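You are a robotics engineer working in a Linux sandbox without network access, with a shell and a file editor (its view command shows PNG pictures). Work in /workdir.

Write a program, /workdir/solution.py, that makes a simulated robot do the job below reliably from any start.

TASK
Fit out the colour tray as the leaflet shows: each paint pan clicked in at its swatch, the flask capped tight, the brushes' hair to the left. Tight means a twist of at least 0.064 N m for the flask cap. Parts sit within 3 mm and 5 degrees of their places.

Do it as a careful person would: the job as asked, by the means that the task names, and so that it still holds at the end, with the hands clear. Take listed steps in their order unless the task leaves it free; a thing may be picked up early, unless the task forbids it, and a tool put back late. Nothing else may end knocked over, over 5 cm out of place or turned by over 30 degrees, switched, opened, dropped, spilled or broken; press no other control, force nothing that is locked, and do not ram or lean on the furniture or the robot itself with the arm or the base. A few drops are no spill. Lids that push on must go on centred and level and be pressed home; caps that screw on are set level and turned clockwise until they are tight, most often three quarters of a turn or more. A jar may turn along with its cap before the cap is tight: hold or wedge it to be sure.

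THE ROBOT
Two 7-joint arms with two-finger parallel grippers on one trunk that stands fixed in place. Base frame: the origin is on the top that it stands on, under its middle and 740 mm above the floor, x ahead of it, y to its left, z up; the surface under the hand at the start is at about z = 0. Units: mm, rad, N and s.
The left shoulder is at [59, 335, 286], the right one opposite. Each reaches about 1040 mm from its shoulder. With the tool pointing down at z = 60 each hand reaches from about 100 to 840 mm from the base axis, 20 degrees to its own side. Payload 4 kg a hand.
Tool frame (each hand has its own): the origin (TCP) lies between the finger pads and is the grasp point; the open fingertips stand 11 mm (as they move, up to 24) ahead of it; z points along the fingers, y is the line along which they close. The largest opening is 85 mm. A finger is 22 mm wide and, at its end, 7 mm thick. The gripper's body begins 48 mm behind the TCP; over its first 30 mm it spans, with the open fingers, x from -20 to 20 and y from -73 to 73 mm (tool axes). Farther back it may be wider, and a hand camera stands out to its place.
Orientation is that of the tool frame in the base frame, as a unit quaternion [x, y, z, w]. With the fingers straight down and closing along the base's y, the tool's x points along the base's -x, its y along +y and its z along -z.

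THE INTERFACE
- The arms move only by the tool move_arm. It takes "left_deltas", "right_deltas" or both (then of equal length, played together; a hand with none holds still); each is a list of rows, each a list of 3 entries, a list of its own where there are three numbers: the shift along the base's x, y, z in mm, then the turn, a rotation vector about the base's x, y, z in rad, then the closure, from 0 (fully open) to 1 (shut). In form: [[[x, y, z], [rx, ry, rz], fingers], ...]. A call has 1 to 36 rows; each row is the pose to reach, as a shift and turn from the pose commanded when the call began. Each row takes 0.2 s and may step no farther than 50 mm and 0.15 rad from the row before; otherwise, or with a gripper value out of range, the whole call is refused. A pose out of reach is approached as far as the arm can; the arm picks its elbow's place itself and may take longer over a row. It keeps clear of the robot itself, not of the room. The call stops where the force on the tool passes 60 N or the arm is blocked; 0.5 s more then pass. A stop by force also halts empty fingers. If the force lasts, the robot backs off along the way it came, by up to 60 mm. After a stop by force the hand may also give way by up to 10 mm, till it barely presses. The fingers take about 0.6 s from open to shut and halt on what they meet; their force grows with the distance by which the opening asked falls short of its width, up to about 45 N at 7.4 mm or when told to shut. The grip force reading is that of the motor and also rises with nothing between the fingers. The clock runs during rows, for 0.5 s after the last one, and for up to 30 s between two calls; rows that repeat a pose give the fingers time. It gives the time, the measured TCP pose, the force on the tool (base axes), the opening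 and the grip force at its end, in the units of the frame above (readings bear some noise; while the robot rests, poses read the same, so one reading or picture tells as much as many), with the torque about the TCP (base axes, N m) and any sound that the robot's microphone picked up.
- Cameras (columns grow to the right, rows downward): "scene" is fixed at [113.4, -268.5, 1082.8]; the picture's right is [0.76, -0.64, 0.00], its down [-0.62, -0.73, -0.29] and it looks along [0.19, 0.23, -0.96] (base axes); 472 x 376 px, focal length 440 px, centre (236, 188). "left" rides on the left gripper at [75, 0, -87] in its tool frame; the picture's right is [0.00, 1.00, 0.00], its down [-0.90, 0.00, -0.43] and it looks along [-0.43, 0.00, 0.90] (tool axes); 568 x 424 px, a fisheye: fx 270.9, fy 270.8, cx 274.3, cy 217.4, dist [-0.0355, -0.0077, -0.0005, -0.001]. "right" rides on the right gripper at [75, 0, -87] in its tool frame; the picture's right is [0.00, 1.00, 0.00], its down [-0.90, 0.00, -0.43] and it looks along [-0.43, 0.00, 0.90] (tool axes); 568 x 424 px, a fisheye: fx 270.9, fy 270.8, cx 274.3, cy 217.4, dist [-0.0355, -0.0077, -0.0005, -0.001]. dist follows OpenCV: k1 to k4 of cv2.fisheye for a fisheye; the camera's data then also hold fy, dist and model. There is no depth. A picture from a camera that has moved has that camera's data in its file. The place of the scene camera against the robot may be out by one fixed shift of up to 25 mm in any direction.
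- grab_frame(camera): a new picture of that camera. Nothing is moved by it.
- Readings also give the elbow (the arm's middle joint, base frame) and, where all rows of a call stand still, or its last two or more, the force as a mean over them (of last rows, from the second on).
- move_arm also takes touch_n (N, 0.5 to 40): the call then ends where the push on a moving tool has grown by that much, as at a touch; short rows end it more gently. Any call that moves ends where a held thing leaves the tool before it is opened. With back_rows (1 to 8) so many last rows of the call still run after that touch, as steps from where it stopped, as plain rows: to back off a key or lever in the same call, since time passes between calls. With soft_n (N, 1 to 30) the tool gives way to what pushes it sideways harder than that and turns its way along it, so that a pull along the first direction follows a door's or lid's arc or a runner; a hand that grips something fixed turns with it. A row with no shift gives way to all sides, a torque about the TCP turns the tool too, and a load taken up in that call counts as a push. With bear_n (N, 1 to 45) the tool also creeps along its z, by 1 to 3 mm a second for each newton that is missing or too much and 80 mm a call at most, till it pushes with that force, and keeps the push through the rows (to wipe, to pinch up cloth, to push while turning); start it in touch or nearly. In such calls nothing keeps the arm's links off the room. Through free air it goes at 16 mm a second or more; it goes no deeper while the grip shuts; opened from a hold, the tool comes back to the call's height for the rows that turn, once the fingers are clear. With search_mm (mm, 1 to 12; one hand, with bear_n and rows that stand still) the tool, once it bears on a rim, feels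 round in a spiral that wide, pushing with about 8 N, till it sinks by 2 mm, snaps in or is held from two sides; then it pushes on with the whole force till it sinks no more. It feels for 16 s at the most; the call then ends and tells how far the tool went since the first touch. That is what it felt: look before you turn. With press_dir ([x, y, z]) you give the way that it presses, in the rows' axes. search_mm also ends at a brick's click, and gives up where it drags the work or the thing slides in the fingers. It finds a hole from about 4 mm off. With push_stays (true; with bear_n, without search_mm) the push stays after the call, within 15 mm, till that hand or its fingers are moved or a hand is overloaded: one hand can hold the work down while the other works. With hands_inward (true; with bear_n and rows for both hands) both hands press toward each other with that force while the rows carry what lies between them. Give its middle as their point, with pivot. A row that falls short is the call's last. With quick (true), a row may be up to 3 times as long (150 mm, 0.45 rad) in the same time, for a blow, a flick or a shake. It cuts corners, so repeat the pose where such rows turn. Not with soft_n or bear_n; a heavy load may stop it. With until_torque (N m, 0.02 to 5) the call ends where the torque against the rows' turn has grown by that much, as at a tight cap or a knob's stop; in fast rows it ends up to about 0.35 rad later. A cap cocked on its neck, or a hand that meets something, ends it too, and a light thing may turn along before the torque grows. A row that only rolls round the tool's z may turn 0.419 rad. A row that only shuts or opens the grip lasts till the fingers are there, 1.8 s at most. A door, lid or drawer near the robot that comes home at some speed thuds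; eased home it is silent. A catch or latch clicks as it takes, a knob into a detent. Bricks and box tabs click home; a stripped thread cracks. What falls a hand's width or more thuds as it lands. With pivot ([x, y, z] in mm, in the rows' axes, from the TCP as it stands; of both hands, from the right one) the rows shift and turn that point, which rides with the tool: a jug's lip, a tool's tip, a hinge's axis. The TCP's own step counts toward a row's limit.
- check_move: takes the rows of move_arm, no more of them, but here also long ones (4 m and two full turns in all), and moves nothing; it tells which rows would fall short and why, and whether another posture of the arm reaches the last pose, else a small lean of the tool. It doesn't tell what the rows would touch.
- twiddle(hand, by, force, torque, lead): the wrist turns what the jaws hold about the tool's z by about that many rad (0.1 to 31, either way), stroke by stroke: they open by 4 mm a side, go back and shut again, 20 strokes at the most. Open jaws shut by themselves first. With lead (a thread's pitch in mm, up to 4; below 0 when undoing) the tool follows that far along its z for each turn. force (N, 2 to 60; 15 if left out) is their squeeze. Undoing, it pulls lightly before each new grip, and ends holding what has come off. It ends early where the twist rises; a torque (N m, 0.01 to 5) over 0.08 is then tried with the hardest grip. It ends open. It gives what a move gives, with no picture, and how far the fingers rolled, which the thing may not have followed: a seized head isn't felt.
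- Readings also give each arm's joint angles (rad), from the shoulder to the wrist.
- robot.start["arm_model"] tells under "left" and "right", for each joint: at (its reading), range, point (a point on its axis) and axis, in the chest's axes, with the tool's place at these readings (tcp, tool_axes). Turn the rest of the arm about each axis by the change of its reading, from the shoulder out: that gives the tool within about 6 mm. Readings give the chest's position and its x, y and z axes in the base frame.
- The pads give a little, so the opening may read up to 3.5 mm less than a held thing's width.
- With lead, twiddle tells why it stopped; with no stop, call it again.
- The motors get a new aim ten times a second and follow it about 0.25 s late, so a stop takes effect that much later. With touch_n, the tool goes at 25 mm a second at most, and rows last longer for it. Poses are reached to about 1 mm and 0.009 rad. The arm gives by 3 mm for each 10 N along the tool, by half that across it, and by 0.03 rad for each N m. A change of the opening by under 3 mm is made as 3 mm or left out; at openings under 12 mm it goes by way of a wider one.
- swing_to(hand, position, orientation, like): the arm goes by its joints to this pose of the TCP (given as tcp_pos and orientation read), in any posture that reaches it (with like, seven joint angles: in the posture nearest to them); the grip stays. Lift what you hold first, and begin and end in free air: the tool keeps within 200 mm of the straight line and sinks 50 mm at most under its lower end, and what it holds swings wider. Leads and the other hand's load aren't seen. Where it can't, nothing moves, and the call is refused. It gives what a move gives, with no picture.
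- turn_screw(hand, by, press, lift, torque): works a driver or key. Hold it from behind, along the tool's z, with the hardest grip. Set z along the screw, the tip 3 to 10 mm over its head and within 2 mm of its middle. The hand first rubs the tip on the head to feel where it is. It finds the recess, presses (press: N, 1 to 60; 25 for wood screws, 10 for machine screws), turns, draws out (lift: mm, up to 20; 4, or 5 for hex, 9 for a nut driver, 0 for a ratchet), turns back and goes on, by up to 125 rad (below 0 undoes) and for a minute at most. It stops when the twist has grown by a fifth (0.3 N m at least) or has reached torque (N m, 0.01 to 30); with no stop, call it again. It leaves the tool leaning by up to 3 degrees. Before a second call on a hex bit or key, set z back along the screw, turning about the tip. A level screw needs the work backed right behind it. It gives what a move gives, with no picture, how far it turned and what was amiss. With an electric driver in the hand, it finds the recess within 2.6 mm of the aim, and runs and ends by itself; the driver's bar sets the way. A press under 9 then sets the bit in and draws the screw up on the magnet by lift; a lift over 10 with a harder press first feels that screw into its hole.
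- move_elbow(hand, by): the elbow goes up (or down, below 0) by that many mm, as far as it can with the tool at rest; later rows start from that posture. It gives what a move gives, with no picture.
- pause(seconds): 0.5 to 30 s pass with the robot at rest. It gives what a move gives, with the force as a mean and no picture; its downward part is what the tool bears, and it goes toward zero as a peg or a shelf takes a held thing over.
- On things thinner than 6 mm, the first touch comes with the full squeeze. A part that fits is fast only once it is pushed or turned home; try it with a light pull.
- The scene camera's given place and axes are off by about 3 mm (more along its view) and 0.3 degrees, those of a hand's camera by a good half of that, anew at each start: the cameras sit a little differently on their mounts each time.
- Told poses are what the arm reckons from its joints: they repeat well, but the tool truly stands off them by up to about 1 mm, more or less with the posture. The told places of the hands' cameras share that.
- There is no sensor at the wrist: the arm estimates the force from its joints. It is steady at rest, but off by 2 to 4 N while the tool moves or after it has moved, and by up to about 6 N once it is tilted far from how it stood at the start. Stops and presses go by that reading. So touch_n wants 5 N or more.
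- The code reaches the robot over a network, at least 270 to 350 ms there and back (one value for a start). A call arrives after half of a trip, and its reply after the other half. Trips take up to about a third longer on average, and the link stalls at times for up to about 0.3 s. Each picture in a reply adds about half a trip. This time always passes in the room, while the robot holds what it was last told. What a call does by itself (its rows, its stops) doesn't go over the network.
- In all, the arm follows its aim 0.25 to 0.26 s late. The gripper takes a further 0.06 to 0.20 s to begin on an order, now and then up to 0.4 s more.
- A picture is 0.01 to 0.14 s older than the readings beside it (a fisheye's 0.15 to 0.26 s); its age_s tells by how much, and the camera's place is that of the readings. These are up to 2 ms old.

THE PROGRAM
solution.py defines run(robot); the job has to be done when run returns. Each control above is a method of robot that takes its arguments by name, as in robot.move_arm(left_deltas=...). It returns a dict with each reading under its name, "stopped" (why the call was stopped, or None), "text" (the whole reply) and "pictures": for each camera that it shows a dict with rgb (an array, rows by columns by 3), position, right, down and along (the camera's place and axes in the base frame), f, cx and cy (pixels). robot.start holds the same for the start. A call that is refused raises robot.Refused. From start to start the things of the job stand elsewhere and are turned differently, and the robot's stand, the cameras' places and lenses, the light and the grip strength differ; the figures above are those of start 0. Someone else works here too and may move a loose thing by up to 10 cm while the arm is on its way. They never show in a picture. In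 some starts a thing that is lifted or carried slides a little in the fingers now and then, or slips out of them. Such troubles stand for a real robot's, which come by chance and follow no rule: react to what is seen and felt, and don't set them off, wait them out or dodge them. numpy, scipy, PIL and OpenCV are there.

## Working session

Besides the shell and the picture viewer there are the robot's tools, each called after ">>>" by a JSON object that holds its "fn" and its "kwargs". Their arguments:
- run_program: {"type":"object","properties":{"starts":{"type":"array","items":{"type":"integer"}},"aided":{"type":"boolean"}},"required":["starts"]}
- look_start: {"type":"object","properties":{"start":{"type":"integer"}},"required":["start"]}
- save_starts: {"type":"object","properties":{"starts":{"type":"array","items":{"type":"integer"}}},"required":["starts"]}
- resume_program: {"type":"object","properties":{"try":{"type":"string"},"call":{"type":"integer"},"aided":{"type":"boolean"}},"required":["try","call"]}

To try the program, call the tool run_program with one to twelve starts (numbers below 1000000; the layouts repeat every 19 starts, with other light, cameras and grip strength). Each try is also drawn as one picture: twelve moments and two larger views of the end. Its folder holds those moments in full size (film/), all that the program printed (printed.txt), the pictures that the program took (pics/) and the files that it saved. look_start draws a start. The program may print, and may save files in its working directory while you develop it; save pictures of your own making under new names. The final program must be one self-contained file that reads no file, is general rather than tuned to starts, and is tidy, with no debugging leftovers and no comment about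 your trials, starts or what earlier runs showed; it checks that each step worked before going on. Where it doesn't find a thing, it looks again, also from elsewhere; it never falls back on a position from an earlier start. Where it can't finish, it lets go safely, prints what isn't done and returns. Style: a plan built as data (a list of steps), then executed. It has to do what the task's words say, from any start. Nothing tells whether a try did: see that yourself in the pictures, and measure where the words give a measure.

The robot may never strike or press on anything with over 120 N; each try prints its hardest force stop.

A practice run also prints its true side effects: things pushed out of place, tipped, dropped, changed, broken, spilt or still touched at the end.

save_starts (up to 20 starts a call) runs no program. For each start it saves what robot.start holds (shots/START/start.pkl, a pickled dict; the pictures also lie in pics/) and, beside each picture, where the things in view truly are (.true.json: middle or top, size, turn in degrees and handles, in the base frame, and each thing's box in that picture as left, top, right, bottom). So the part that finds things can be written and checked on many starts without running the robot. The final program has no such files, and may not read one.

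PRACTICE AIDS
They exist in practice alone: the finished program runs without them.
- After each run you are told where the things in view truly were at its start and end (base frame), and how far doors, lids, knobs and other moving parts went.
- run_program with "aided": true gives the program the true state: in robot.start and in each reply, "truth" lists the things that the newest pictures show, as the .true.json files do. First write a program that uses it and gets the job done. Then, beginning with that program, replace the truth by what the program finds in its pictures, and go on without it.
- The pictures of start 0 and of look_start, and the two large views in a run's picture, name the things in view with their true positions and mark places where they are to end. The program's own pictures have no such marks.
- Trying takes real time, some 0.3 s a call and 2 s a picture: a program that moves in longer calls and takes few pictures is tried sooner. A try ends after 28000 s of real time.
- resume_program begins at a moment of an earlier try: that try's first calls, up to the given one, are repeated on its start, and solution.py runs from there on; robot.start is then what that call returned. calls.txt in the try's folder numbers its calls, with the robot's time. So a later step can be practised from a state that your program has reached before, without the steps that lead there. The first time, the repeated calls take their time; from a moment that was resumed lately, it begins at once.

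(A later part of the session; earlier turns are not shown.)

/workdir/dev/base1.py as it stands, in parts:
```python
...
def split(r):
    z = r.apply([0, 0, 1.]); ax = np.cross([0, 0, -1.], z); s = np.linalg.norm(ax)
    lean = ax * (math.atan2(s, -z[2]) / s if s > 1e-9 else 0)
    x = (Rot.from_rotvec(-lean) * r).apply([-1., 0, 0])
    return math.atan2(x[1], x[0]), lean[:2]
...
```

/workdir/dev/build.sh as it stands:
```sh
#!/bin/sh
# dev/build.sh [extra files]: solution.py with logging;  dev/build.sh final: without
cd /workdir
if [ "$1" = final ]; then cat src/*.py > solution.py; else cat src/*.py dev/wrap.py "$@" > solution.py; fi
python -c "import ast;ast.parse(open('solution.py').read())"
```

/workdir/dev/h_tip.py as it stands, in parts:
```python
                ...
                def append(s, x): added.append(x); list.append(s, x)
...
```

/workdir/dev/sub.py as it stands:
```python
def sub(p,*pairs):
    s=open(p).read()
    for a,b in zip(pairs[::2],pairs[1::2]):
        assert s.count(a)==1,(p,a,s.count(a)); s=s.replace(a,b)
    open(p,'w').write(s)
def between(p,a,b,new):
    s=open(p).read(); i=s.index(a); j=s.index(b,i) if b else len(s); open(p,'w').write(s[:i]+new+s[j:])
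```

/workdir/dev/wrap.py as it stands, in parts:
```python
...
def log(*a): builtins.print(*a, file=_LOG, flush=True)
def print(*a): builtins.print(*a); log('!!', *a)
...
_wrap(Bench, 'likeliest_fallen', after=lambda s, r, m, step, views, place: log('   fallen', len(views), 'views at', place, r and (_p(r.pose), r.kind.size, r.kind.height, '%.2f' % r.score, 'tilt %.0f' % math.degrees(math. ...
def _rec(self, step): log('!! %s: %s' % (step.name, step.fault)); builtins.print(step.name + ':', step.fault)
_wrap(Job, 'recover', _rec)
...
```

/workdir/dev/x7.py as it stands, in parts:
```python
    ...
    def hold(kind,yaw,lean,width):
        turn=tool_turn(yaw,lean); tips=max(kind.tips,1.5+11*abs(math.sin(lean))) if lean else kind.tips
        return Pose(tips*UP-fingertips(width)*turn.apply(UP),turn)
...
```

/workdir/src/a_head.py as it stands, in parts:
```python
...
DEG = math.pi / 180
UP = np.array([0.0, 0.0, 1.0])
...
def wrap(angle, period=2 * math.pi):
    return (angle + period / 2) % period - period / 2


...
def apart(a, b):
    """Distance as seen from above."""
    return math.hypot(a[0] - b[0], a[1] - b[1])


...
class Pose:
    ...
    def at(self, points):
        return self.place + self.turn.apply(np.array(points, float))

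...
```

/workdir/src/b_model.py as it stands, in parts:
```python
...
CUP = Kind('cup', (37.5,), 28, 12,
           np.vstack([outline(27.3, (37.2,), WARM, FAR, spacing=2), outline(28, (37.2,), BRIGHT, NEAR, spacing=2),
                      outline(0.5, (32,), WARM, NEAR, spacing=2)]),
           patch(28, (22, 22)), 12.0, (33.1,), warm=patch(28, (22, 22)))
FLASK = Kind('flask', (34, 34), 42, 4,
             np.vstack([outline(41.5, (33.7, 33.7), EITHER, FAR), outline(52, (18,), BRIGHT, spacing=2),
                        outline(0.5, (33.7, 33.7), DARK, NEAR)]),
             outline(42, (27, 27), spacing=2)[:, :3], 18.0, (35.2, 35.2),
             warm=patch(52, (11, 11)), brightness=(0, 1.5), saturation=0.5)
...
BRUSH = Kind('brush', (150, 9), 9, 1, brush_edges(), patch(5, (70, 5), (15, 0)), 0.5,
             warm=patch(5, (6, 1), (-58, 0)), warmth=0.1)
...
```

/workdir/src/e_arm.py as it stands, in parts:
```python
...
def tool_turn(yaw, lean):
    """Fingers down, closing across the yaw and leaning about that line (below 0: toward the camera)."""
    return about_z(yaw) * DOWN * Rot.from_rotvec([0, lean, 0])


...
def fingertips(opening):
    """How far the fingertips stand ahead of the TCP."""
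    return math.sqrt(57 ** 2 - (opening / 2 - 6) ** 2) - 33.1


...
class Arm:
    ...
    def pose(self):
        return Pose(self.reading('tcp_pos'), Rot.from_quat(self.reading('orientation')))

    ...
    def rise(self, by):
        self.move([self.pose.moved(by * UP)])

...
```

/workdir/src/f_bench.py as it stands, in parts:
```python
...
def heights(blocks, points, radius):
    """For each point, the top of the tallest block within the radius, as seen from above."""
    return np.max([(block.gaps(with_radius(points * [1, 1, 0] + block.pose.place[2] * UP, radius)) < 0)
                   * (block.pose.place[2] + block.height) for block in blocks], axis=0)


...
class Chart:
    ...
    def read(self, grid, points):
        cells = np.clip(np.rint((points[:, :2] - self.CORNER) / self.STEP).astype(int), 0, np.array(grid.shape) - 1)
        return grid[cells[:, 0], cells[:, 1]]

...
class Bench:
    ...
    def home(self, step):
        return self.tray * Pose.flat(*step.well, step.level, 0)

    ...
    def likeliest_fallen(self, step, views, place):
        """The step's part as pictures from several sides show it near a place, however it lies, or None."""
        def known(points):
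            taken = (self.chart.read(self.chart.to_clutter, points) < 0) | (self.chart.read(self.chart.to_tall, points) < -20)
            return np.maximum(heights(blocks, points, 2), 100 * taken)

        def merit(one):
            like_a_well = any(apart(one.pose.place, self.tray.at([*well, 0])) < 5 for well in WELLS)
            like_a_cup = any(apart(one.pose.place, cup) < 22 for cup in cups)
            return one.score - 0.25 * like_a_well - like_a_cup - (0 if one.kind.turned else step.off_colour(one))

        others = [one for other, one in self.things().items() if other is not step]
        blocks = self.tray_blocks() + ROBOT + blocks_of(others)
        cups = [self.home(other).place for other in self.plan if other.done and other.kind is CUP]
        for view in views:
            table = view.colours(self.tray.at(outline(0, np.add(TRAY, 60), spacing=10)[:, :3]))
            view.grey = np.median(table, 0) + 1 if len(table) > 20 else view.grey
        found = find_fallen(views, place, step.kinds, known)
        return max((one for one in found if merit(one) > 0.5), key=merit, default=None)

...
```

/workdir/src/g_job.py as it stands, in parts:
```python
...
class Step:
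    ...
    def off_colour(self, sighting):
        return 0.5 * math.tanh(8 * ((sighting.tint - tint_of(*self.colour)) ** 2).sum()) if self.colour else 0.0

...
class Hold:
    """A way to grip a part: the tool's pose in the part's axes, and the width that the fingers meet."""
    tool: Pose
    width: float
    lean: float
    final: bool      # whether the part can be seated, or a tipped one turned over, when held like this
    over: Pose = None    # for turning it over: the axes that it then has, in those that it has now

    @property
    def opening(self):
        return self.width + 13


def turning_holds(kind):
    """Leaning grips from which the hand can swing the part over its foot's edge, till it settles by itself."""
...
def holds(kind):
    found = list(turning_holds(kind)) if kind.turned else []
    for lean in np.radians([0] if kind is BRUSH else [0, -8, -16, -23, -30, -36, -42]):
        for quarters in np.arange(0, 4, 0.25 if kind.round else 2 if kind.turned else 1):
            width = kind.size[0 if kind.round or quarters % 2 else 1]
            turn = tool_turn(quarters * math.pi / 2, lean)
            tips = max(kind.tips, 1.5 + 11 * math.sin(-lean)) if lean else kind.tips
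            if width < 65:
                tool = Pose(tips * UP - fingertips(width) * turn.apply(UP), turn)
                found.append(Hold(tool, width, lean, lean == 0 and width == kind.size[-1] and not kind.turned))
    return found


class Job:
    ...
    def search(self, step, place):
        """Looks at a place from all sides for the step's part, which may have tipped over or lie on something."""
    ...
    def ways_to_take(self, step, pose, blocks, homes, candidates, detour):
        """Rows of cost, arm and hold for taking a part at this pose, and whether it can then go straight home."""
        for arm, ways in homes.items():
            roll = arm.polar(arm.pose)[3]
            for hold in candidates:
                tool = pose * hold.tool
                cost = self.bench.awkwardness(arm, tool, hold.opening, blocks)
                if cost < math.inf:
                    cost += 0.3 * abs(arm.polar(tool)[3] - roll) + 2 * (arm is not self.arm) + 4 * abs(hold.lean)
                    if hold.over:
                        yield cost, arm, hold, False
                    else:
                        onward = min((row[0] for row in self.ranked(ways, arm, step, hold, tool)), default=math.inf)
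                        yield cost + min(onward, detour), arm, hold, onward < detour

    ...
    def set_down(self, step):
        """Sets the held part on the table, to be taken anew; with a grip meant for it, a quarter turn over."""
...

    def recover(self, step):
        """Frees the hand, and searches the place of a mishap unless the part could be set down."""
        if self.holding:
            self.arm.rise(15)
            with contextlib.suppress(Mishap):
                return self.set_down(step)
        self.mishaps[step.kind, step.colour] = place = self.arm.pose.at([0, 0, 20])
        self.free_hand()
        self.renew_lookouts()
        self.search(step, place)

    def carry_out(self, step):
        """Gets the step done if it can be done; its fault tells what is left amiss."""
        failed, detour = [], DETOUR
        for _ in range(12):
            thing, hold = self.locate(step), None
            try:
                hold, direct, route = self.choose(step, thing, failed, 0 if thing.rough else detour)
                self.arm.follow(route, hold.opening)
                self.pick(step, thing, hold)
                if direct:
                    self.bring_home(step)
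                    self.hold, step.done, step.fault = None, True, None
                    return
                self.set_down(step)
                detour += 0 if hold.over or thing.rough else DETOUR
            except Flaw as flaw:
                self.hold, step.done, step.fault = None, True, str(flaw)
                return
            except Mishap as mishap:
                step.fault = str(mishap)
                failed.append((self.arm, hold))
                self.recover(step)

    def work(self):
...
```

```bash
cd /workdir && awk '/== orange pan/{n++} n==2' runs/030_start2027/log.txt | grep -v "check\|vias" | grep "take\|sight\|fallen\|!!\|touch_n\|heard\|left the\|seat" | cut -c1-170 | tail -42; python - <<'E'
import glob,re
import numpy as np
for d in sorted(glob.glob('/workdir/runs/0[123]*')):
    try: L=open(d+'/log.txt').read().split('\n')
    except: continue
    prev=None
    for i,l in enumerate(L):
        if l.startswith('== '): st=l[3:].split(' cpu')[0]
        m=re.match(r'#\d+ [\d.]+ [lr] (\d+) .*?\[ *([-\d.]+) +([-\d.]+) +([-\d.]+) *\]',l)
        if m:
            p=np.array(m.groups()[1:],float)
            if 'left the tool' in l:
                nx=next((x for x in L[i:] if x.startswith(('   take','=='))),'')
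                t=re.findall(r'-?[\d.]+',nx)
                if len(t)>3:
                    q=np.array(t[:3],float); u=(p-prev)[:2]; n=np.linalg.norm(u); u/=n
                    print(d[-13:],st,'rows',m[1],re.search(r'row \d+',l)[0],'way %d z %d'%(n,p[2]),'along %d across %d z %d'%((q-p)[:2]@u,np.cross(u,(q-p)[:2]),q[2]),nx.split(']')[1][6:34])
            prev=p
E
```

```text
   fallen 5 views at [364.8 279.2  14.3] None
   fallen 5 views at [534.8 279.2  14.3] None
   fallen 5 views at [449.8 426.5  14.3] None
   fallen 5 views at [279.8 426.5  14.3] None
   fallen 5 views at [194.8 279.2  14.3] None
   fallen 5 views at [279.8 132.   14.3] ('[185.5 134.6   0.1] 105.9', (19, 30), 11, '0.75', 'tilt 0')
!! orange pan: no hand can take it
   fallen 5 views at [338.8  35.3 135.5] ('[383.9 119.5  16. ] 10.6', (19, 30), 11, '0.53', 'tilt 0')
   take [383.9 119.5  16. ] 10.6 (25, 36) q0.78R 4 left w 25 lean 0 staged
#670 1097.3 l 2 {'touch_n': 12} [383.8 119.6  43.7] [-79.4  -0.1] w 38.4 F [ 1.1 -0.3  0.5] Mz 0.02   q [  25   35  -10  117   12   28 -145]
!! orange pan: the fingers did not close on it
   fallen 5 views at [383.8 119.6  23.6] ('[384.7 127.3  16. ] 0.0', (19, 30), 11, '0.52', 'tilt 0')
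   take [384.7 127.3  16. ] 0.0 (25, 36) q0.77R 4 left w 25 lean 0 staged
#693 1125.6 l 2 {'touch_n': 12} [384.5 127.3  43.2] [-89.8  -0.3] w 38.4 F [-0.2  0.4  0.1] Mz -0.18   q [  20   35  -15  117   18   28 -139]
!! orange pan: the fingers did not close on it
   fallen 5 views at [384.6 127.1  23.4] ('[385.5 122.9  16. ] 0.0', (19, 30), 11, '0.54', 'tilt 0')
   take [385.5 122.9  16. ] 0.0 (25, 36) q0.78R 4 left w 25 lean 0 staged
#717 1156.3 l 2 {'touch_n': 12} [384.9 122.4  42.8] [-90.2   0.1] w 38.4 F [0.7 0.2 0. ] Mz -0.08   q [  32   34    0  117    0   27 -121]
!! orange pan: the fingers did not close on it
   fallen 5 views at [384.9 122.2  22.7] None
   fallen 5 views at [384.9 122.2  22.7] ('[305.9 131.6  16. ] 96.0', (11, 30), 19, '0.52', 'tilt 0')
   take [305.9 131.6  16. ] 96.0 (17, 36) q0.77R 4 left w 36 lean 0 staged
#760 1207.9 l 2 {'touch_n': 12} [305.7 131.2  42.6] [-84.1   0. ] w 49.1 F [ 0.4 -0.5  1.3] Mz -0.08   q [  40   30    2  130   -3   19 -131]
#763 1213.4 l 9  [322.1 240.3  46. ] [-59.9   0.1] w 29.9 F [ 0.6 -0.6  0.8] Mz -0.12  ['heard: pop, pop'] q [  24   27    6  137   -8   14 -129]
#764 1215.2 l 1 {'touch_n': 6} [322.3 240.3  29.1] [-59.4   0.1] w 29.9 F [ 0.9 -0.6  2. ] Mz -0.11 stopped in row 1 (left hand): touch  q [  23   30    5  138  -10   11 
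   fallen 5 views at [320. 240.   0.] ('[383.8 130.4  16. ] 0.0', (19, 30), 11, '0.54', 'tilt 0')
   take [383.8 130.4  16. ] 0.0 (25, 36) q0.78R 4 left w 25 lean 0 staged
#784 1239.8 l 2 {'touch_n': 12} [384.4 130.6  43. ] [-89.7  -0.1] w 38.4 F [ 0.7 -0.7  0.8] Mz 0.04   q [  29   34   -2  118    2   26 -124]
!! orange pan: the fingers did not close on it
   fallen 5 views at [384.3 130.7  23. ] None
   take [314.3 253.3   0. ] 118.5 (19, 30) q1.13 8 left w 30 lean 0 direct
   sight ('[314.6 253.8   0. ] 119.2', 'share 1.00', array([-54., -12.,  25.]))
#809 1273.1 l 2 {'touch_n': 12} [313.6 254.   29.9] [-241.2    0.1] w 43.2 F [ 1.  -0.5  1.3] Mz 0.0   q [ -1  33 -24 139  53  15 -10]
#814 1282.1 l 3 {'touch_n': 8} [359.5 122.6  44.3] [-265.5   -0.2] w 29.9 F [0.6 0.  1.2] Mz -0.01 stopped in row 3 (left hand): touch  q [  6  41 -41 120  47  36   5]
#815 1283.4 l 1 {'touch_n': 18} [359.6 122.5  43.4] [-265.5   -0.2] w 29.9 F [ 0.8 -0.5  0.3] Mz -0.09 stopped in row 1 (left hand): touch  q [  6  41 -40 120  47  36   5
#818 1288.9 l 1 {'touch_n': 20} [360.4 123.5  49.4] [-265.5   -0.1] w 12.1 F [-0.2  0.3  2. ] Mz -0.06 stopped in row 1 (left hand): touch  q [  5  40 -41 120  46  36   6
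#821 1293.2 l 1 {'touch_n': 32} [360.1 123.2  49.4] [-265.5   -0.1] w 12.1 F [0.8 1.2 2.8] Mz -0.23 stopped in row 1 (left hand): touch  q [  6  40 -40 120  45  36   6]
!! Not done: orange pan (it lies in its well, but no click was heard)
ns/015_start0 mixing tile rows 14 row 4 way 46 z 74 along -45 across -1 z 0 q0.91 1 right w 48 lean 0 di
ns/015_start0 flask rows 17 row 4 way 14 z 94 along -9 across -27 z 0 q0.82 1 right w 34 lean 0 di
s/016_start12 mixing tile rows 30 row 4 way 31 z 64 along -39 across -5 z 0 q0.90 1 right w 48 lean -42 
s/017_start24 flask rows 13 row 6 way 100 z 94 along -85 across 0 z 0 q0.82 2 right w 34 lean 0 di
s/019_start23 flask rows 22 row 7 way 113 z 79 along -30 across 5 z 0 (34, 34) q0.82 1 left w 34 l
s/019_start26 eraser rows 32 row 13 way 207 z 103 along -7 across -290 z 0 16, 22) q0.61 1 left w 22 le
028_start2026 blue pan rows 16 row 12 way 236 z 76 along -64 across 7 z 16 (25, 36) q0.86R 4 left w 36 
029_start2015 blue pan rows 16 row 8 way 153 z 76 along -114 across -16 z 0 (19, 30) q1.01 23 right w 30
029_start2023 orange pan rows 18 row 3 way 9 z 69 along -10 across 4 z 0  (19, 30) q1.09 5 right w 30
029_start2023 purple pan rows 20 row 8 way 136 z 76 along -50 across 5 z 0  (19, 30) q1.01 5 left w 30 
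029_start2027 pink pan rows 24 row 24 way 266 z 70 along 13 across 15 z 19  (25, 36) q0.93R 4 right w 3
030_start2014 teal pan rows 15 row 8 way 123 z 75 along -60 across 34 z 0 (19, 30) q0.78 3 left w 30 l
030_start2014 buff pan rows 11 row 6 way 92 z 75 along -45 across 2 z 0 (19, 30) q0.96 5 left w 30 l
030_start2014 buff pan rows 24 row 19 way 80 z 76 along -7 across 5 z 25  (25, 36) q0.95R 4 left w 25
030_start2014 back cup rows 9 row 4 way 25 z 76 along -35 across -6 z 0 37.5,) q1.09 5 right w 37.5 
030_start2015 buff pan rows 24 row 8 way 40 z 76 along -21 across 70 z 0 19, 30) q1.04 5 right w 30 l
030_start2015 flask rows 15 row 5 way 38 z 94 along -48 across 13 z 0 (42, 34) q1.01 5 right w 34 
030_start2020 orange pan rows 10 row 8 way 153 z 68 along -52 across 10 z 0  (19, 30) q1.10 5 left w 30 
030_start2020 buff pan rows 10 row 7 way 117 z 76 along -34 across 0 z 19 (25, 36) q0.94R 4 left w 36 
030_start2027 orange pan rows 19 row 8 way 105 z 72 along 123 across 69 z 8 (25, 36) q1.04R 4 left w 36 <stdin>:17: DeprecationWarning: Arrays of 2-dimensional vectors are deprecated. Use arrays of 3-dimensional vectors instead. (deprecated in NumPy 2.0)
```

```bash
cd /workdir && python - <<'E'
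exec(open('dev/sub.py').read())
sub('src/g_job.py', '''    found = list(turning_holds(kind)) if kind.turned else []
    for lean in np.radians([0] if kind is BRUSH else [0, -8, -16, -23, -30, -36, -42]):
        for quarters in np.arange(0, 4, 0.25 if kind.round else 2 if kind.turned else 1):
            width = kind.size[0 if kind.round or quarters % 2 else 1]
            turn = tool_turn(quarters * math.pi / 2, lean)
            tips = max(kind.tips, 1.5 + 11 * math.sin(-lean)) if lean else kind.tips
            if width < 65:
                tool = Pose(tips * UP - fingertips(width) * turn.apply(UP), turn)
                found.append(Hold(tool, width, lean, lean == 0 and width == kind.size[-1] and not kind.turned))
    return found
''','''    """Upright grips in the part's middle and, for awkward places, leaning ones and ones with half of the pads."""
    found = list(turning_holds(kind)) if kind.turned else []
    others = [(degrees * DEG, 0) for degrees in (-8, -16, -23, -30, -36, -42)] + [(0, -9), (0, 9)]
    for lean, aside in [(0, 0)] + ([] if kind is BRUSH else others):
        for quarters in np.arange(0, 4, 0.25 if kind.round else 2 if kind.turned is FLASK else 1):
            width = kind.size[0 if kind.round or quarters % 2 else 1]
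            turn = tool_turn(quarters * math.pi / 2, lean)
            tips = max(kind.tips, 1.5 + 11 * math.sin(-lean)) if lean else kind.tips
            final = not (lean or aside or kind.turned) and width == kind.size[-1]
            if width < 65:
                tool = Pose(tips * UP + turn.apply([aside, 0, -fingertips(width)]), turn)
                found.append(Hold(tool, width, lean, final, cost=4 * abs(lean) + 0.4 * abs(aside)))
    return found
''','''    over: Pose = None    # for turning it over: the axes that it then has, in those that it has now
''','''    over: Pose = None    # for turning it over: the axes that it then has, in those that it has now
    cost: float = 2.5    # on the scale of Bench.awkwardness
''',"2 * (arm is not self.arm) + 4 * abs(hold.lean)","2 * (arm is not self.arm) + hold.cost",
"0.5 * math.tanh(8 * ((sighting","0.8 * math.tanh(5 * ((sighting",
'''    def recover(self, step):
        """Frees the hand, and searches the place of a mishap unless the part could be set down."""
        if self.holding:
            self.arm.rise(15)
            with contextlib.suppress(Mishap):
                return self.set_down(step)
        self.mishaps[step.kind, step.colour] = place = self.arm.pose.at([0, 0, 20])
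''','''    def recover(self, step, place):
        """Frees the hand and, unless the part could be set down, searches where it lay or where it was lost."""
        if self.holding:
            self.arm.rise(15)
            with contextlib.suppress(Mishap):
                return self.set_down(step)
        if self.hold:
            lost = self.arm.pose.at([0, 0, 20])
            place = lost + (place - lost) * 40 / max(40, apart(place, lost))
        self.mishaps[step.kind, step.colour] = place
''',"                self.recover(step)\n","                self.recover(step, thing.pose.place)\n")
sub('src/f_bench.py','''            like_a_cup = any(apart(one.pose.place, cup) < 22 for cup in cups)
            return one.score - 0.25 * like_a_well - like_a_cup - (0 if one.kind.turned else step.off_colour(one))
''','''            like_another = any(apart(one.pose.place, place) < reach for place, reach in taken)
            return one.score - 0.25 * like_a_well - like_another - (0 if one.kind.turned else step.off_colour(one))
''','''        cups = [self.home(other).place for other in self.plan if other.done and other.kind is CUP]
''','''        taken = [(self.home(other).place, 22) for other in self.plan if other.done and other.kind is CUP]
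        taken += [(one.pose.place, 0.4 * min(one.kind.size)) for one in others]
''','''            taken = (self.chart.read(self.chart.to_clutter, points) < 0) | (self.chart.read(self.chart.to_tall, points) < -20)
            return np.maximum(heights(blocks, points, 2), 100 * taken)
''','''            to_clutter, to_tall = (self.chart.read(grid, points) for grid in (self.chart.to_clutter, self.chart.to_tall))
            return np.maximum(heights(blocks, points, 2), 100 * ((to_clutter < 0) | (to_tall < -20)))
''','if merit(one) > 0.5)','if merit(one) > 0.56)')
sub('dev/wrap.py','def _rec(self, step):','def _rec(self, step, place):')
E
grep -n "lean" src/g_job.py | head -30; python - <<'E'
import glob,re
for d in sorted(glob.glob('/workdir/runs/0[23]*')):
    try: L=open(d+'/log.txt').read().split('\n')
    except: continue
    o=[]
    for l in L:
        if l.startswith('== '): st=l[3:].split(' cpu')[0]
        m=re.search(r"fallen.*\('\[(.*?)\].*?', (\(.*?\)), ([\d.]+), '([\d.]+)', 'tilt (\d+)",l)
        if m: o.append('%s z%s %s'%(st.split()[0],m[1].split()[-1],m[4]))
    if o and len(o)<12: print(d[-13:],'; '.join(o))
E
```

```text
139:# Bearing toward the middle, radius, height, roll and lean of the poses from which a hand looks the table over.
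155:    lean: float
171:    for yaw, lean in ((0, 42), (0, 36), (180, -32), (180, -38)):
172:        turn = tool_turn(yaw * DEG, lean * DEG)
177:            yield Hold(spin * Pose(tips - fingertips(width) * ahead, turn), width, lean * DEG, True, spin * over)
182:    """Upright grips in the part's middle and, for awkward places, leaning ones and ones with half of the pads."""
185:    for lean, aside in [(0, 0)] + ([] if kind is BRUSH else others):
188:            turn = tool_turn(quarters * math.pi / 2, lean)
189:            tips = max(kind.tips, 1.5 + 11 * math.sin(-lean)) if lean else kind.tips
190:            final = not (lean or aside or kind.turned) and width == kind.size[-1]
193:                found.append(Hold(tool, width, lean, final, cost=4 * abs(lean) + 0.4 * abs(aside)))
267:            yaw = yaw_and_lean(arm.pose.turn)[0] + spin
408:        hang, radius = tool.place[2] - goal.place[2], step.kind.radius + 50 + 120 * abs(self.hold.lean)
026_start1033 back z2. 0.90; flask z0.1 0.70
026_start1057 grey z1. 0.76; grey z1. 0.81
028_start2026 blue z16. 0.63; blue z1. 0.85; umber z0.1 0.66
029_start2019 black z0.1 0.71
029_start2023 orange z0.1 0.87; purple z0.1 0.81
029_start2027 pink z19. 0.70; pink z1. 0.85
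030_start2014 teal z0.1 0.78; teal z0.1 0.91; buff z1. 0.81; buff z25. 0.72; buff z0.1 0.93; back z2. 1.16
030_start2015 buff z0.1 0.94; flask z0.1 0.62; flask z0.1 0.63
030_start2017 buff z0.1 0.83
030_start2020 orange z0.1 0.77; buff z19. 0.71; buff z0.1 0.82
```

```bash
cd /workdir && dev/build.sh && timeout 500 python dev/t19.py 5 13 2>&1 | cut -c1-1200
```

```text
5 10s+28s rows 1289 via | via | RISK21.3@[ 34 232 105] rob1:-8 tall248 clut172 skew-1 | orange(-10,280)l 36°->(360,280) | orange(360,280)l | RISK2.7@[ 96 177 110] rob1:2 tall217 clut99 skew0 | RISK2.7@[ 96 177  76] rob1:3 tall204 clut99 skew0 | pink p(96,177)r aw4.9 | via | blue p(156,178)r | teal p(217,229)r | green (240,286)r aw2.8 | buff p(229,167)r | umber (286,289)r aw2.2 | grey p(166,267)r 16°->(220,200) | grey p(220,200)r | black (353,159)r | eraser(198,-252)r 23°->(360,-240) | eraser(360,-240)r | mixing(295,-338)r aw2.7 | back c(150,-457)r 23°->(320,-420) | back c(320,-420)r | via | via | flask(12,-109)r 42° aw1.9->(340,-260) | flask(340,-260)r | flask (184,-388)r 23°->(340,-360) | flask (340,-360)r | blue b(373,-58)l
13 8s+15s rows 1149 orange(102,262)l 36°->(380,280) | orange(380,280)l | pink p(258,303)r aw2.1 | RISK6.0@[ 87 142  52] rob1:-1 tall358 clut274 skew0 | RISK3.9@[ 87 142  76] rob1:0 tall367 clut277 skew0 | blue p(87,142)r aw5.2 | teal p(316,347)l aw1.6 | grey p(234,368)l 36°->(340,340) | grey p(340,340)l | eraser(284,-356)r 8°->(140,100) | eraser(140,100)r | front (377,-359)r aw3.8 | flask(93,-43)r aw12.2 | flask (221,-220)l | red br(507,18)l | blue b(467,14)l
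```

>>> {"fn": "run_program", "kwargs": {"starts": [2027,2021,2022,2025,2028,2030,2031,2032]}}

```text
start 2027: the program ran to its end; ended at 1475 s after 727 calls; force stops 0; side effects: none; picture: runs/031_start2027/film.png
truly, at the start (base frame, mm): colour tray middle [320.0, 11.0, 17.0], turned -85.0 degrees; square water flask middle [94.0, -42.0, 26.0], turned -114.0 degrees; brass dipper cup middle [379.0, -359.0, 14.0], turned 116.0 degrees; brass dipper cup middle [391.0, -291.0, 14.0], turned -49.0 degrees; putty eraser middle [285.0, -356.0, 8.0], turned -78.0 degrees; china mixing tile middle [407.0, -209.0, 8.0], turned 178.0 degrees; red pocket brush middle [505.0, 20.0, 16.0], turned -83.0 degrees; blue pocket brush middle [468.0, 16.0, 16.0], turned -83.0 degrees; yellow paint pan middle [370.0, 282.0, 6.0], turned -79.0 degrees; orange paint pan middle [102.0, 264.0, 6.0], turned -79.0 degrees; red paint pan middle [450.0, 238.0, 6.0], turned -107.0 degrees; pink paint pan middle [258.0, 303.0, 6.0], turned -98.0 degrees; purple paint pan middle [559.0, 285.0, 6.0], turned -34.0 degrees; blue paint pan middle [87.0, 143.0, 6.0], turned 157.0 degrees; teal paint pan middle [316.0, 348.0, 6.0], turned -172.0 degrees; green paint pan middle [462.0, 307.0, 6.0], turned -126.0 degrees
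truly, at the end (base frame, mm): colour tray middle [318.0, 13.0, 17.0], turned -85.0 degrees; square water flask middle [382.0, -44.0, 40.0], turned -87.0 degrees; brass dipper cup middle [387.0, -105.0, 28.0], turned 143.0 degrees; brass dipper cup middle [325.0, -102.0, 34.0], turned -16.0 degrees; putty eraser middle [324.0, -50.0, 22.0], turned -86.0 degrees; china mixing tile middle [365.0, -162.0, 19.0], turned -155.0 degrees; red pocket brush middle [264.0, 53.0, 29.0], turned -85.0 degrees; blue pocket brush middle [235.0, 59.0, 29.0], turned -85.0 degrees; yellow paint pan middle [362.0, 149.0, 20.0], turned -85.0 degrees; orange paint pan middle [364.0, 120.0, 20.0], turned -85.0 degrees; red paint pan middle [367.0, 91.0, 20.0], turned -86.0 degrees; pink paint pan middle [369.0, 62.0, 20.0], turned 95.0 degrees; purple paint pan middle [371.0, 33.0, 20.0], turned -86.0 degrees; blue paint pan middle [373.0, 4.0, 20.0], turned 94.0 degrees; teal paint pan middle [308.0, 144.0, 20.0], turned 94.0 degrees; green paint pan middle [310.0, 115.0, 20.0], turned -86.0 degrees
mixing tile: it slipped out of the fingers
mixing tile: no hand can take it
mixing tile: no hand can take it
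mixing tile: no hand can take it
mixing tile: no hand can take it
mixing tile: no hand can take it
mixing tile: no hand can take it
mixing tile: no hand can take it
mixing tile: no hand can take it
mixing tile: no hand can take it
mixing tile: no hand can take it
mixing tile: no hand can take it
mixing tile: no hand can take it
mixing tile: no hand can take it
mixing tile: no hand can take it
mixing tile: the fingers met something on the way down
mixing tile: no hand can take it
mixing tile: no hand can take it
mixing tile: no hand can take it
mixing tile: no hand can take it
mixing tile: no hand can take it
mixing tile: no hand can take it
mixing tile: no hand can take it
mixing tile: no hand can take it
Not done: mixing tile (no hand can take it)

start 2021: the program ran to its end; ended at 923 s after 505 calls; force stops 0; side effects: none; picture: runs/031_start2021/film.png
truly, at the start (base frame, mm): colour tray middle [241.0, -28.0, 17.0], turned 180.0 degrees; square water flask middle [303.0, -232.0, 26.0], turned 5.0 degrees; brass dipper cup middle [389.0, -264.0, 14.0], turned -175.0 degrees; brass dipper cup middle [548.0, -466.0, 14.0], turned 74.0 degrees; putty eraser middle [467.0, -135.0, 8.0], turned 45.0 degrees; china mixing tile middle [320.0, -445.0, 8.0], turned 66.0 degrees; red pocket brush middle [514.0, -11.0, 16.0], turned -84.0 degrees; blue pocket brush middle [477.0, -15.0, 16.0], turned -84.0 degrees; yellow paint pan middle [397.0, 205.0, 6.0], turned -125.0 degrees; orange paint pan middle [152.0, 218.0, 6.0], turned 69.0 degrees; red paint pan middle [497.0, 113.0, 6.0], turned -67.0 degrees; pink paint pan middle [246.0, 127.0, 6.0], turned -55.0 degrees; purple paint pan middle [494.0, 248.0, 6.0], turned -10.0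 degrees; blue paint pan middle [136.0, 120.0, 6.0], turned 1.0 degrees; teal paint pan middle [191.0, 120.0, 6.0], turned -110.0 degrees; green paint pan middle [467.0, 192.0, 6.0], turned 38.0 degrees
truly, at the end (base frame, mm): colour tray middle [240.0, -26.0, 17.0], turned -179.0 degrees; square water flask middle [179.0, -87.0, 40.0], turned -1.0 degrees; brass dipper cup middle [119.0, -88.0, 28.0], turned -106.0 degrees; brass dipper cup middle [548.0, -466.0, 14.0], turned 74.0 degrees; putty eraser middle [178.0, -29.0, 22.0], turned 1.0 degrees; china mixing tile middle [146.0, 33.0, 22.0], turned -179.0 degrees; red pocket brush middle [294.0, 24.0, 30.0], turned -179.0 degrees; blue pocket brush middle [292.0, 54.0, 29.0], turned -179.0 degrees; yellow paint pan middle [372.0, -80.0, 20.0], turned -179.0 degrees; orange paint pan middle [343.0, -80.0, 20.0], turned 1.0 degrees; red paint pan middle [314.0, -80.0, 20.0], turned -179.0 degrees; pink paint pan middle [285.0, -81.0, 20.0], turned -179.0 degrees; purple paint pan middle [256.0, -81.0, 20.0], turned -179.0 degrees; blue paint pan middle [227.0, -81.0, 20.0], turned 1.0 degrees; teal paint pan middle [372.0, -26.0, 20.0], turned 0.0 degrees; green paint pan middle [343.0, -26.0, 20.0], turned 0.0 degrees
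black pan: it is not where it was seen
Not done: front cup (it was not found)

start 2022: the program ran to its end; ended at 722 s after 351 calls; force stops 0; side effects: none; picture: runs/031_start2022/film.png
truly, at the start (base frame, mm): colour tray middle [338.0, 20.0, 17.0], turned -90.0 degrees; square water flask middle [118.0, -157.0, 26.0], turned -43.0 degrees; brass dipper cup middle [349.0, -204.0, 14.0], turned 25.0 degrees; brass dipper cup middle [223.0, -311.0, 14.0], turned 123.0 degrees; putty eraser middle [500.0, -98.0, 8.0], turned -111.0 degrees; china mixing tile middle [381.0, -396.0, 8.0], turned 164.0 degrees; red pocket brush middle [513.0, 28.0, 16.0], turned -94.0 degrees; blue pocket brush middle [476.0, 30.0, 16.0], turned -94.0 degrees; yellow paint pan middle [488.0, 262.0, 6.0], turned -75.0 degrees; orange paint pan middle [151.0, 381.0, 6.0], turned 60.0 degrees; red paint pan middle [481.0, 173.0, 6.0], turned -86.0 degrees; pink paint pan middle [258.0, 274.0, 6.0], turned -64.0 degrees; purple paint pan middle [520.0, 303.0, 6.0], turned 90.0 degrees; blue paint pan middle [142.0, 86.0, 6.0], turned 23.0 degrees; teal paint pan middle [218.0, 345.0, 6.0], turned 176.0 degrees; green paint pan middle [435.0, 304.0, 6.0], turned -95.0 degrees
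truly, at the end (base frame, mm): colour tray middle [337.0, 23.0, 17.0], turned -82.0 degrees; square water flask middle [404.0, -30.0, 40.0], turned 6.0 degrees; brass dipper cup middle [413.0, -90.0, 28.0], turned 55.0 degrees; brass dipper cup middle [355.0, -98.0, 29.0], turned -159.0 degrees; putty eraser middle [347.0, -37.0, 22.0], turned -82.0 degrees; china mixing tile middle [290.0, -78.0, 22.0], turned 98.0 degrees; red pocket brush middle [280.0, 70.0, 30.0], turned -82.0 degrees; blue pocket brush middle [252.0, 66.0, 30.0], turned -82.0 degrees; yellow paint pan middle [374.0, 161.0, 20.0], turned -82.0 degrees; orange paint pan middle [377.0, 133.0, 20.0], turned 98.0 degrees; red paint pan middle [381.0, 104.0, 20.0], turned -82.0 degrees; pink paint pan middle [385.0, 75.0, 20.0], turned -82.0 degrees; purple paint pan middle [389.0, 47.0, 20.0], turned 98.0 degrees; blue paint pan middle [393.0, 18.0, 20.0], turned 98.0 degrees; teal paint pan middle [320.0, 154.0, 20.0], turned 98.0 degrees; green paint pan middle [324.0, 126.0, 20.0], turned -82.0 degrees
mixing tile: it could not be seated

start 2025: the program ran to its end; ended at 1499 s after 850 calls; force stops 0; side effects: none; picture: runs/031_start2025/film.png
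truly, at the start (base frame, mm): colour tray middle [259.0, -21.0, 17.0], turned 1.0 degrees; square water flask middle [217.0, -248.0, 26.0], turned 13.0 degrees; brass dipper cup middle [351.0, -174.0, 14.0], turned -58.0 degrees; brass dipper cup middle [392.0, -260.0, 14.0], turned 126.0 degrees; putty eraser middle [196.0, -179.0, 8.0], turned 52.0 degrees; china mixing tile middle [546.0, -371.0, 8.0], turned 48.0 degrees; red pocket brush middle [499.0, -80.0, 16.0], turned -83.0 degrees; blue pocket brush middle [462.0, -84.0, 16.0], turned -83.0 degrees; yellow paint pan middle [374.0, 167.0, 6.0], turned -103.0 degrees; orange paint pan middle [104.0, 140.0, 6.0], turned 15.0 degrees; red paint pan middle [466.0, 123.0, 6.0], turned -59.0 degrees; pink paint pan middle [236.0, 191.0, 6.0], turned -137.0 degrees; purple paint pan middle [570.0, 188.0, 6.0], turned -8.0 degrees; blue paint pan middle [229.0, 122.0, 6.0], turned 154.0 degrees; teal paint pan middle [287.0, 206.0, 6.0], turned -117.0 degrees; green paint pan middle [485.0, 207.0, 6.0], turned -102.0 degrees
truly, at the end (base frame, mm): colour tray middle [251.0, -14.0, 17.0], turned 0.0 degrees; square water flask middle [312.0, 46.0, 40.0], turned -2.0 degrees; brass dipper cup middle [372.0, -12.0, 28.0], turned -58.0 degrees; brass dipper cup middle [373.0, 46.0, 28.0], turned 171.0 degrees; putty eraser middle [312.0, -12.0, 22.0], turned 0.0 degrees; china mixing tile middle [345.0, -74.0, 22.0], turned -180.0 degrees; red pocket brush middle [199.0, -64.0, 29.0], turned 0.0 degrees; blue pocket brush middle [198.0, -93.0, 29.0], turned 0.0 degrees; yellow paint pan middle [177.0, -14.0, 20.0], turned 0.0 degrees; orange paint pan middle [147.0, 40.0, 20.0], turned 1.0 degrees; red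 paint pan middle [176.0, 40.0, 20.0], turned -1.0 degrees; pink paint pan middle [205.0, 40.0, 20.0], turned 180.0 degrees; purple paint pan middle [234.0, 40.0, 20.0], turned 0.0 degrees; blue paint pan middle [263.0, 41.0, 20.0], turned -180.0 degrees; teal paint pan middle [119.0, -14.0, 20.0], turned -179.0 degrees; green paint pan middle [148.0, -14.0, 20.0], turned 0.0 degrees
yellow pan: it slipped out of the fingers
yellow pan: from near, this is another one
blue pan: it slipped out of the fingers
blue pan: from near, this is another one
blue pan: from near, this is another one
green pan: it slipped out of the fingers
buff pan: it slipped out of the fingers
buff pan: from near, this is another one
Not done: yellow pan (it lies in its well, but no click was heard)
Not done: buff pan (it lies in its well, but no click was heard)

start 2028: the program ran to its end; ended at 1573 s after 919 calls; force stops 0; side effects: none; picture: runs/031_start2028/film.png
truly, at the start (base frame, mm): colour tray middle [347.0, -72.0, 17.0], turned -90.0 degrees; square water flask middle [179.0, -199.0, 26.0], turned 122.0 degrees; brass dipper cup middle [344.0, -349.0, 14.0], turned 45.0 degrees; brass dipper cup middle [424.0, -287.0, 14.0], turned -111.0 degrees; putty eraser middle [491.0, -223.0, 8.0], turned -85.0 degrees; china mixing tile middle [441.0, -450.0, 8.0], turned -91.0 degrees; red pocket brush middle [515.0, -85.0, 16.0], turned -91.0 degrees; blue pocket brush middle [478.0, -84.0, 16.0], turned -91.0 degrees; yellow paint pan middle [402.0, 170.0, 6.0], turned -90.0 degrees; orange paint pan middle [151.0, 225.0, 6.0], turned -2.0 degrees; red paint pan middle [510.0, 86.0, 6.0], turned -116.0 degrees; pink paint pan middle [342.0,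 166.0, 6.0], turned -89.0 degrees; purple paint pan middle [546.0, 305.0, 6.0], turned 84.0 degrees; blue paint pan middle [160.0, 54.0, 6.0], turned -92.0 degrees; teal paint pan middle [281.0, 164.0, 6.0], turned 71.0 degrees; green paint pan middle [460.0, 178.0, 6.0], turned 163.0 degrees
truly, at the end (base frame, mm): colour tray middle [337.0, -72.0, 17.0], turned -87.0 degrees; square water flask middle [400.0, -131.0, 40.0], turned 91.0 degrees; brass dipper cup middle [345.0, -193.0, 28.0], turned 71.0 degrees; brass dipper cup middle [403.0, -191.0, 28.0], turned -63.0 degrees; putty eraser middle [342.0, -134.0, 22.0], turned -87.0 degrees; china mixing tile middle [282.0, -169.0, 22.0], turned -86.0 degrees; red pocket brush middle [285.0, -22.0, 29.0], turned -87.0 degrees; blue pocket brush middle [256.0, -23.0, 29.0], turned -87.0 degrees; yellow paint pan middle [334.0, 1.0, 20.0], turned 93.0 degrees; orange paint pan middle [387.0, 33.0, 20.0], turned 93.0 degrees; red paint pan middle [388.0, 4.0, 20.0], turned -87.0 degrees; pink paint pan middle [390.0, -25.0, 20.0], turned -88.0 degrees; purple paint pan middle [391.0, -54.0, 20.0], turned 93.0 degrees; blue paint pan middle [392.0, -83.0, 20.0], turned -87.0 degrees; teal paint pan middle [331.0, 60.0, 20.0], turned 93.0 degrees; green paint pan middle [333.0, 31.0, 20.0], turned -87.0 degrees
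yellow pan: it slipped out of the fingers
yellow pan: from near, this is another one
green pan: it slipped out of the fingers
green pan: from near, this is another one
buff pan: from near, this is another one
umber pan: it is not where it was seen
black pan: the fingers did not close on it
Not done: yellow pan (it lies in its well, but no click was heard)
Not done: buff pan (it lies in its well, but no click was heard)

start 2030: the program ran to its end; ended at 608 s after 321 calls; force stops 0; side effects: none; picture: runs/031_start2030/film.png
truly, at the start (base frame, mm): colour tray middle [346.0, 24.0, 17.0], turned -90.0 degrees; square water flask middle [347.0, -232.0, 26.0], turned -17.0 degrees; brass dipper cup middle [184.0, 103.0, 14.0], turned -177.0 degrees; brass dipper cup middle [169.0, 33.0, 14.0], turned -82.0 degrees; putty eraser middle [257.0, -206.0, 8.0], turned 158.0 degrees; china mixing tile middle [437.0, -328.0, 8.0], turned 122.0 degrees; red pocket brush middle [519.0, 20.0, 16.0], turned -90.0 degrees; blue pocket brush middle [482.0, 20.0, 16.0], turned -90.0 degrees; yellow paint pan middle [504.0, 170.0, 6.0], turned -71.0 degrees; orange paint pan middle [258.0, 369.0, 6.0], turned -128.0 degrees; red paint pan middle [434.0, 216.0, 6.0], turned -105.0 degrees; pink paint pan middle [257.0, 294.0, 6.0], turned -85.0 degrees; purple paint pan middle [431.0, 358.0, 6.0], turned 29.0 degrees; blue paint pan middle [163.0, 195.0, 6.0], turned 122.0 degrees; teal paint pan middle [318.0, 297.0, 6.0], turned -75.0 degrees; green paint pan middle [496.0, 229.0, 6.0], turned -108.0 degrees
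truly, at the end (base frame, mm): colour tray middle [339.0, 25.0, 17.0], turned -89.0 degrees; square water flask middle [400.0, -36.0, 40.0], turned -1.0 degrees; brass dipper cup middle [344.0, -97.0, 28.0], turned 138.0 degrees; brass dipper cup middle [402.0, -96.0, 28.0], turned -104.0 degrees; putty eraser middle [342.0, -38.0, 22.0], turned -88.0 degrees; china mixing tile middle [282.0, -70.0, 22.0], turned -89.0 degrees; red pocket brush middle [288.0, 76.0, 29.0], turned -89.0 degrees; blue pocket brush middle [259.0, 76.0, 29.0], turned -89.0 degrees; yellow paint pan middle [391.0, 158.0, 20.0], turned -90.0 degrees; orange paint pan middle [392.0, 129.0, 20.0], turned 91.0 degrees; red paint pan middle [392.0, 100.0, 20.0], turned -88.0 degrees; pink paint pan middle [393.0, 71.0, 20.0], turned -90.0 degrees; purple paint pan middle [394.0, 42.0, 20.0], turned 91.0 degrees; blue paint pan middle [394.0, 13.0, 20.0], turned 91.0 degrees; teal paint pan middle [337.0, 157.0, 20.0], turned -89.0 degrees; green paint pan middle [338.0, 128.0, 20.0], turned -88.0 degrees
purple pan: it is not where it was seen

start 2031: the program ran to its end; ended at 620 s after 288 calls; force stops 0; side effects: none; picture: runs/031_start2031/film.png
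truly, at the start (base frame, mm): colour tray middle [338.0, -80.0, 17.0], turned -90.0 degrees; square water flask middle [148.0, -141.0, 26.0], turned 161.0 degrees; brass dipper cup middle [307.0, -378.0, 14.0], turned -49.0 degrees; brass dipper cup middle [516.0, -448.0, 14.0], turned 27.0 degrees; putty eraser middle [504.0, 52.0, 8.0], turned -83.0 degrees; china mixing tile middle [458.0, -315.0, 8.0], turned 127.0 degrees; red pocket brush middle [511.0, -90.0, 16.0], turned -90.0 degrees; blue pocket brush middle [474.0, -90.0, 16.0], turned -90.0 degrees; yellow paint pan middle [260.0, 106.0, 6.0], turned -93.0 degrees; orange paint pan middle [211.0, 223.0, 6.0], turned -16.0 degrees; red paint pan middle [368.0, 174.0, 6.0], turned -49.0 degrees; pink paint pan middle [307.0, 183.0, 6.0], turned -98.0 degrees; purple paint pan middle [474.0, 248.0, 6.0], turned -93.0 degrees; blue paint pan middle [113.0, 98.0, 6.0], turned 35.0 degrees; teal paint pan middle [267.0, 248.0, 6.0], turned 85.0 degrees; green paint pan middle [437.0, 190.0, 6.0], turned -72.0 degrees
truly, at the end (base frame, mm): colour tray middle [337.0, -86.0, 17.0], turned -90.0 degrees; square water flask middle [397.0, -147.0, 40.0], turned 178.0 degrees; brass dipper cup middle [398.0, -207.0, 28.0], turned -4.0 degrees; brass dipper cup middle [340.0, -208.0, 28.0], turned -17.0 degrees; putty eraser middle [339.0, -148.0, 22.0], turned 90.0 degrees; china mixing tile middle [277.0, -179.0, 22.0], turned 90.0 degrees; red pocket brush middle [287.0, -33.0, 29.0], turned -90.0 degrees; blue pocket brush middle [258.0, -33.0, 29.0], turned -90.0 degrees; yellow paint pan middle [391.0, 47.0, 20.0], turned -90.0 degrees; orange paint pan middle [391.0, 18.0, 20.0], turned -90.0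 degrees; red paint pan middle [392.0, -11.0, 20.0], turned -91.0 degrees; pink paint pan middle [392.0, -40.0, 20.0], turned -89.0 degrees; purple paint pan middle [392.0, -69.0, 20.0], turned -89.0 degrees; blue paint pan middle [392.0, -98.0, 20.0], turned 91.0 degrees; teal paint pan middle [337.0, 46.0, 20.0], turned -89.0 degrees; green paint pan middle [337.0, 17.0, 20.0], turned -90.0 degrees

start 2032: the program ran to its end; ended at 593 s after 318 calls; force stops 0; side effects: none; picture: runs/031_start2032/film.png
truly, at the start (base frame, mm): colour tray middle [344.0, -89.0, 17.0], turned -89.0 degrees; square water flask middle [188.0, -343.0, 26.0], turned 73.0 degrees; brass dipper cup middle [145.0, -129.0, 14.0], turned 77.0 degrees; brass dipper cup middle [180.0, -215.0, 14.0], turned -119.0 degrees; putty eraser middle [307.0, -325.0, 8.0], turned 79.0 degrees; china mixing tile middle [536.0, -388.0, 8.0], turned 26.0 degrees; red pocket brush middle [519.0, -80.0, 16.0], turned -90.0 degrees; blue pocket brush middle [482.0, -80.0, 16.0], turned -90.0 degrees; yellow paint pan middle [369.0, 171.0, 6.0], turned -73.0 degrees; orange paint pan middle [188.0, 185.0, 6.0], turned 0.0 degrees; red paint pan middle [512.0, 52.0, 6.0], turned -122.0 degrees; pink paint pan middle [162.0, 136.0, 6.0], turned -3.0 degrees; purple paint pan middle [507.0, 271.0, 6.0], turned -149.0 degrees; blue paint pan middle [212.0, -50.0, 6.0], turned -56.0 degrees; teal paint pan middle [196.0, 248.0, 6.0], turned 154.0 degrees; green paint pan middle [475.0, 139.0, 6.0], turned -77.0 degrees
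truly, at the end (base frame, mm): colour tray middle [343.0, -88.0, 17.0], turned -89.0 degrees; square water flask middle [404.0, -149.0, 40.0], turned 179.0 degrees; brass dipper cup middle [347.0, -210.0, 28.0], turned 56.0 degrees; brass dipper cup middle [404.0, -209.0, 28.0], turned -163.0 degrees; putty eraser middle [347.0, -149.0, 22.0], turned -89.0 degrees; china mixing tile middle [285.0, -183.0, 22.0], turned 91.0 degrees; red pocket brush middle [293.0, -35.0, 29.0], turned -89.0 degrees; blue pocket brush middle [264.0, -36.0, 29.0], turned -89.0 degrees; yellow paint pan middle [397.0, 45.0, 20.0], turned -90.0 degrees; orange paint pan middle [397.0, 16.0, 20.0], turned -90.0 degrees; red paint pan middle [397.0, -13.0, 20.0], turned -89.0 degrees; pink paint pan middle [398.0, -42.0, 20.0], turned -89.0 degrees; purple paint pan middle [398.0, -71.0, 20.0], turned 91.0 degrees; blue paint pan middle [398.0, -100.0, 20.0], turned -90.0 degrees; teal paint pan middle [343.0, 44.0, 20.0], turned 91.0 degrees; green paint pan middle [343.0, 15.0, 20.0], turned -89.0 degrees
black pan: from near, this is another one
```

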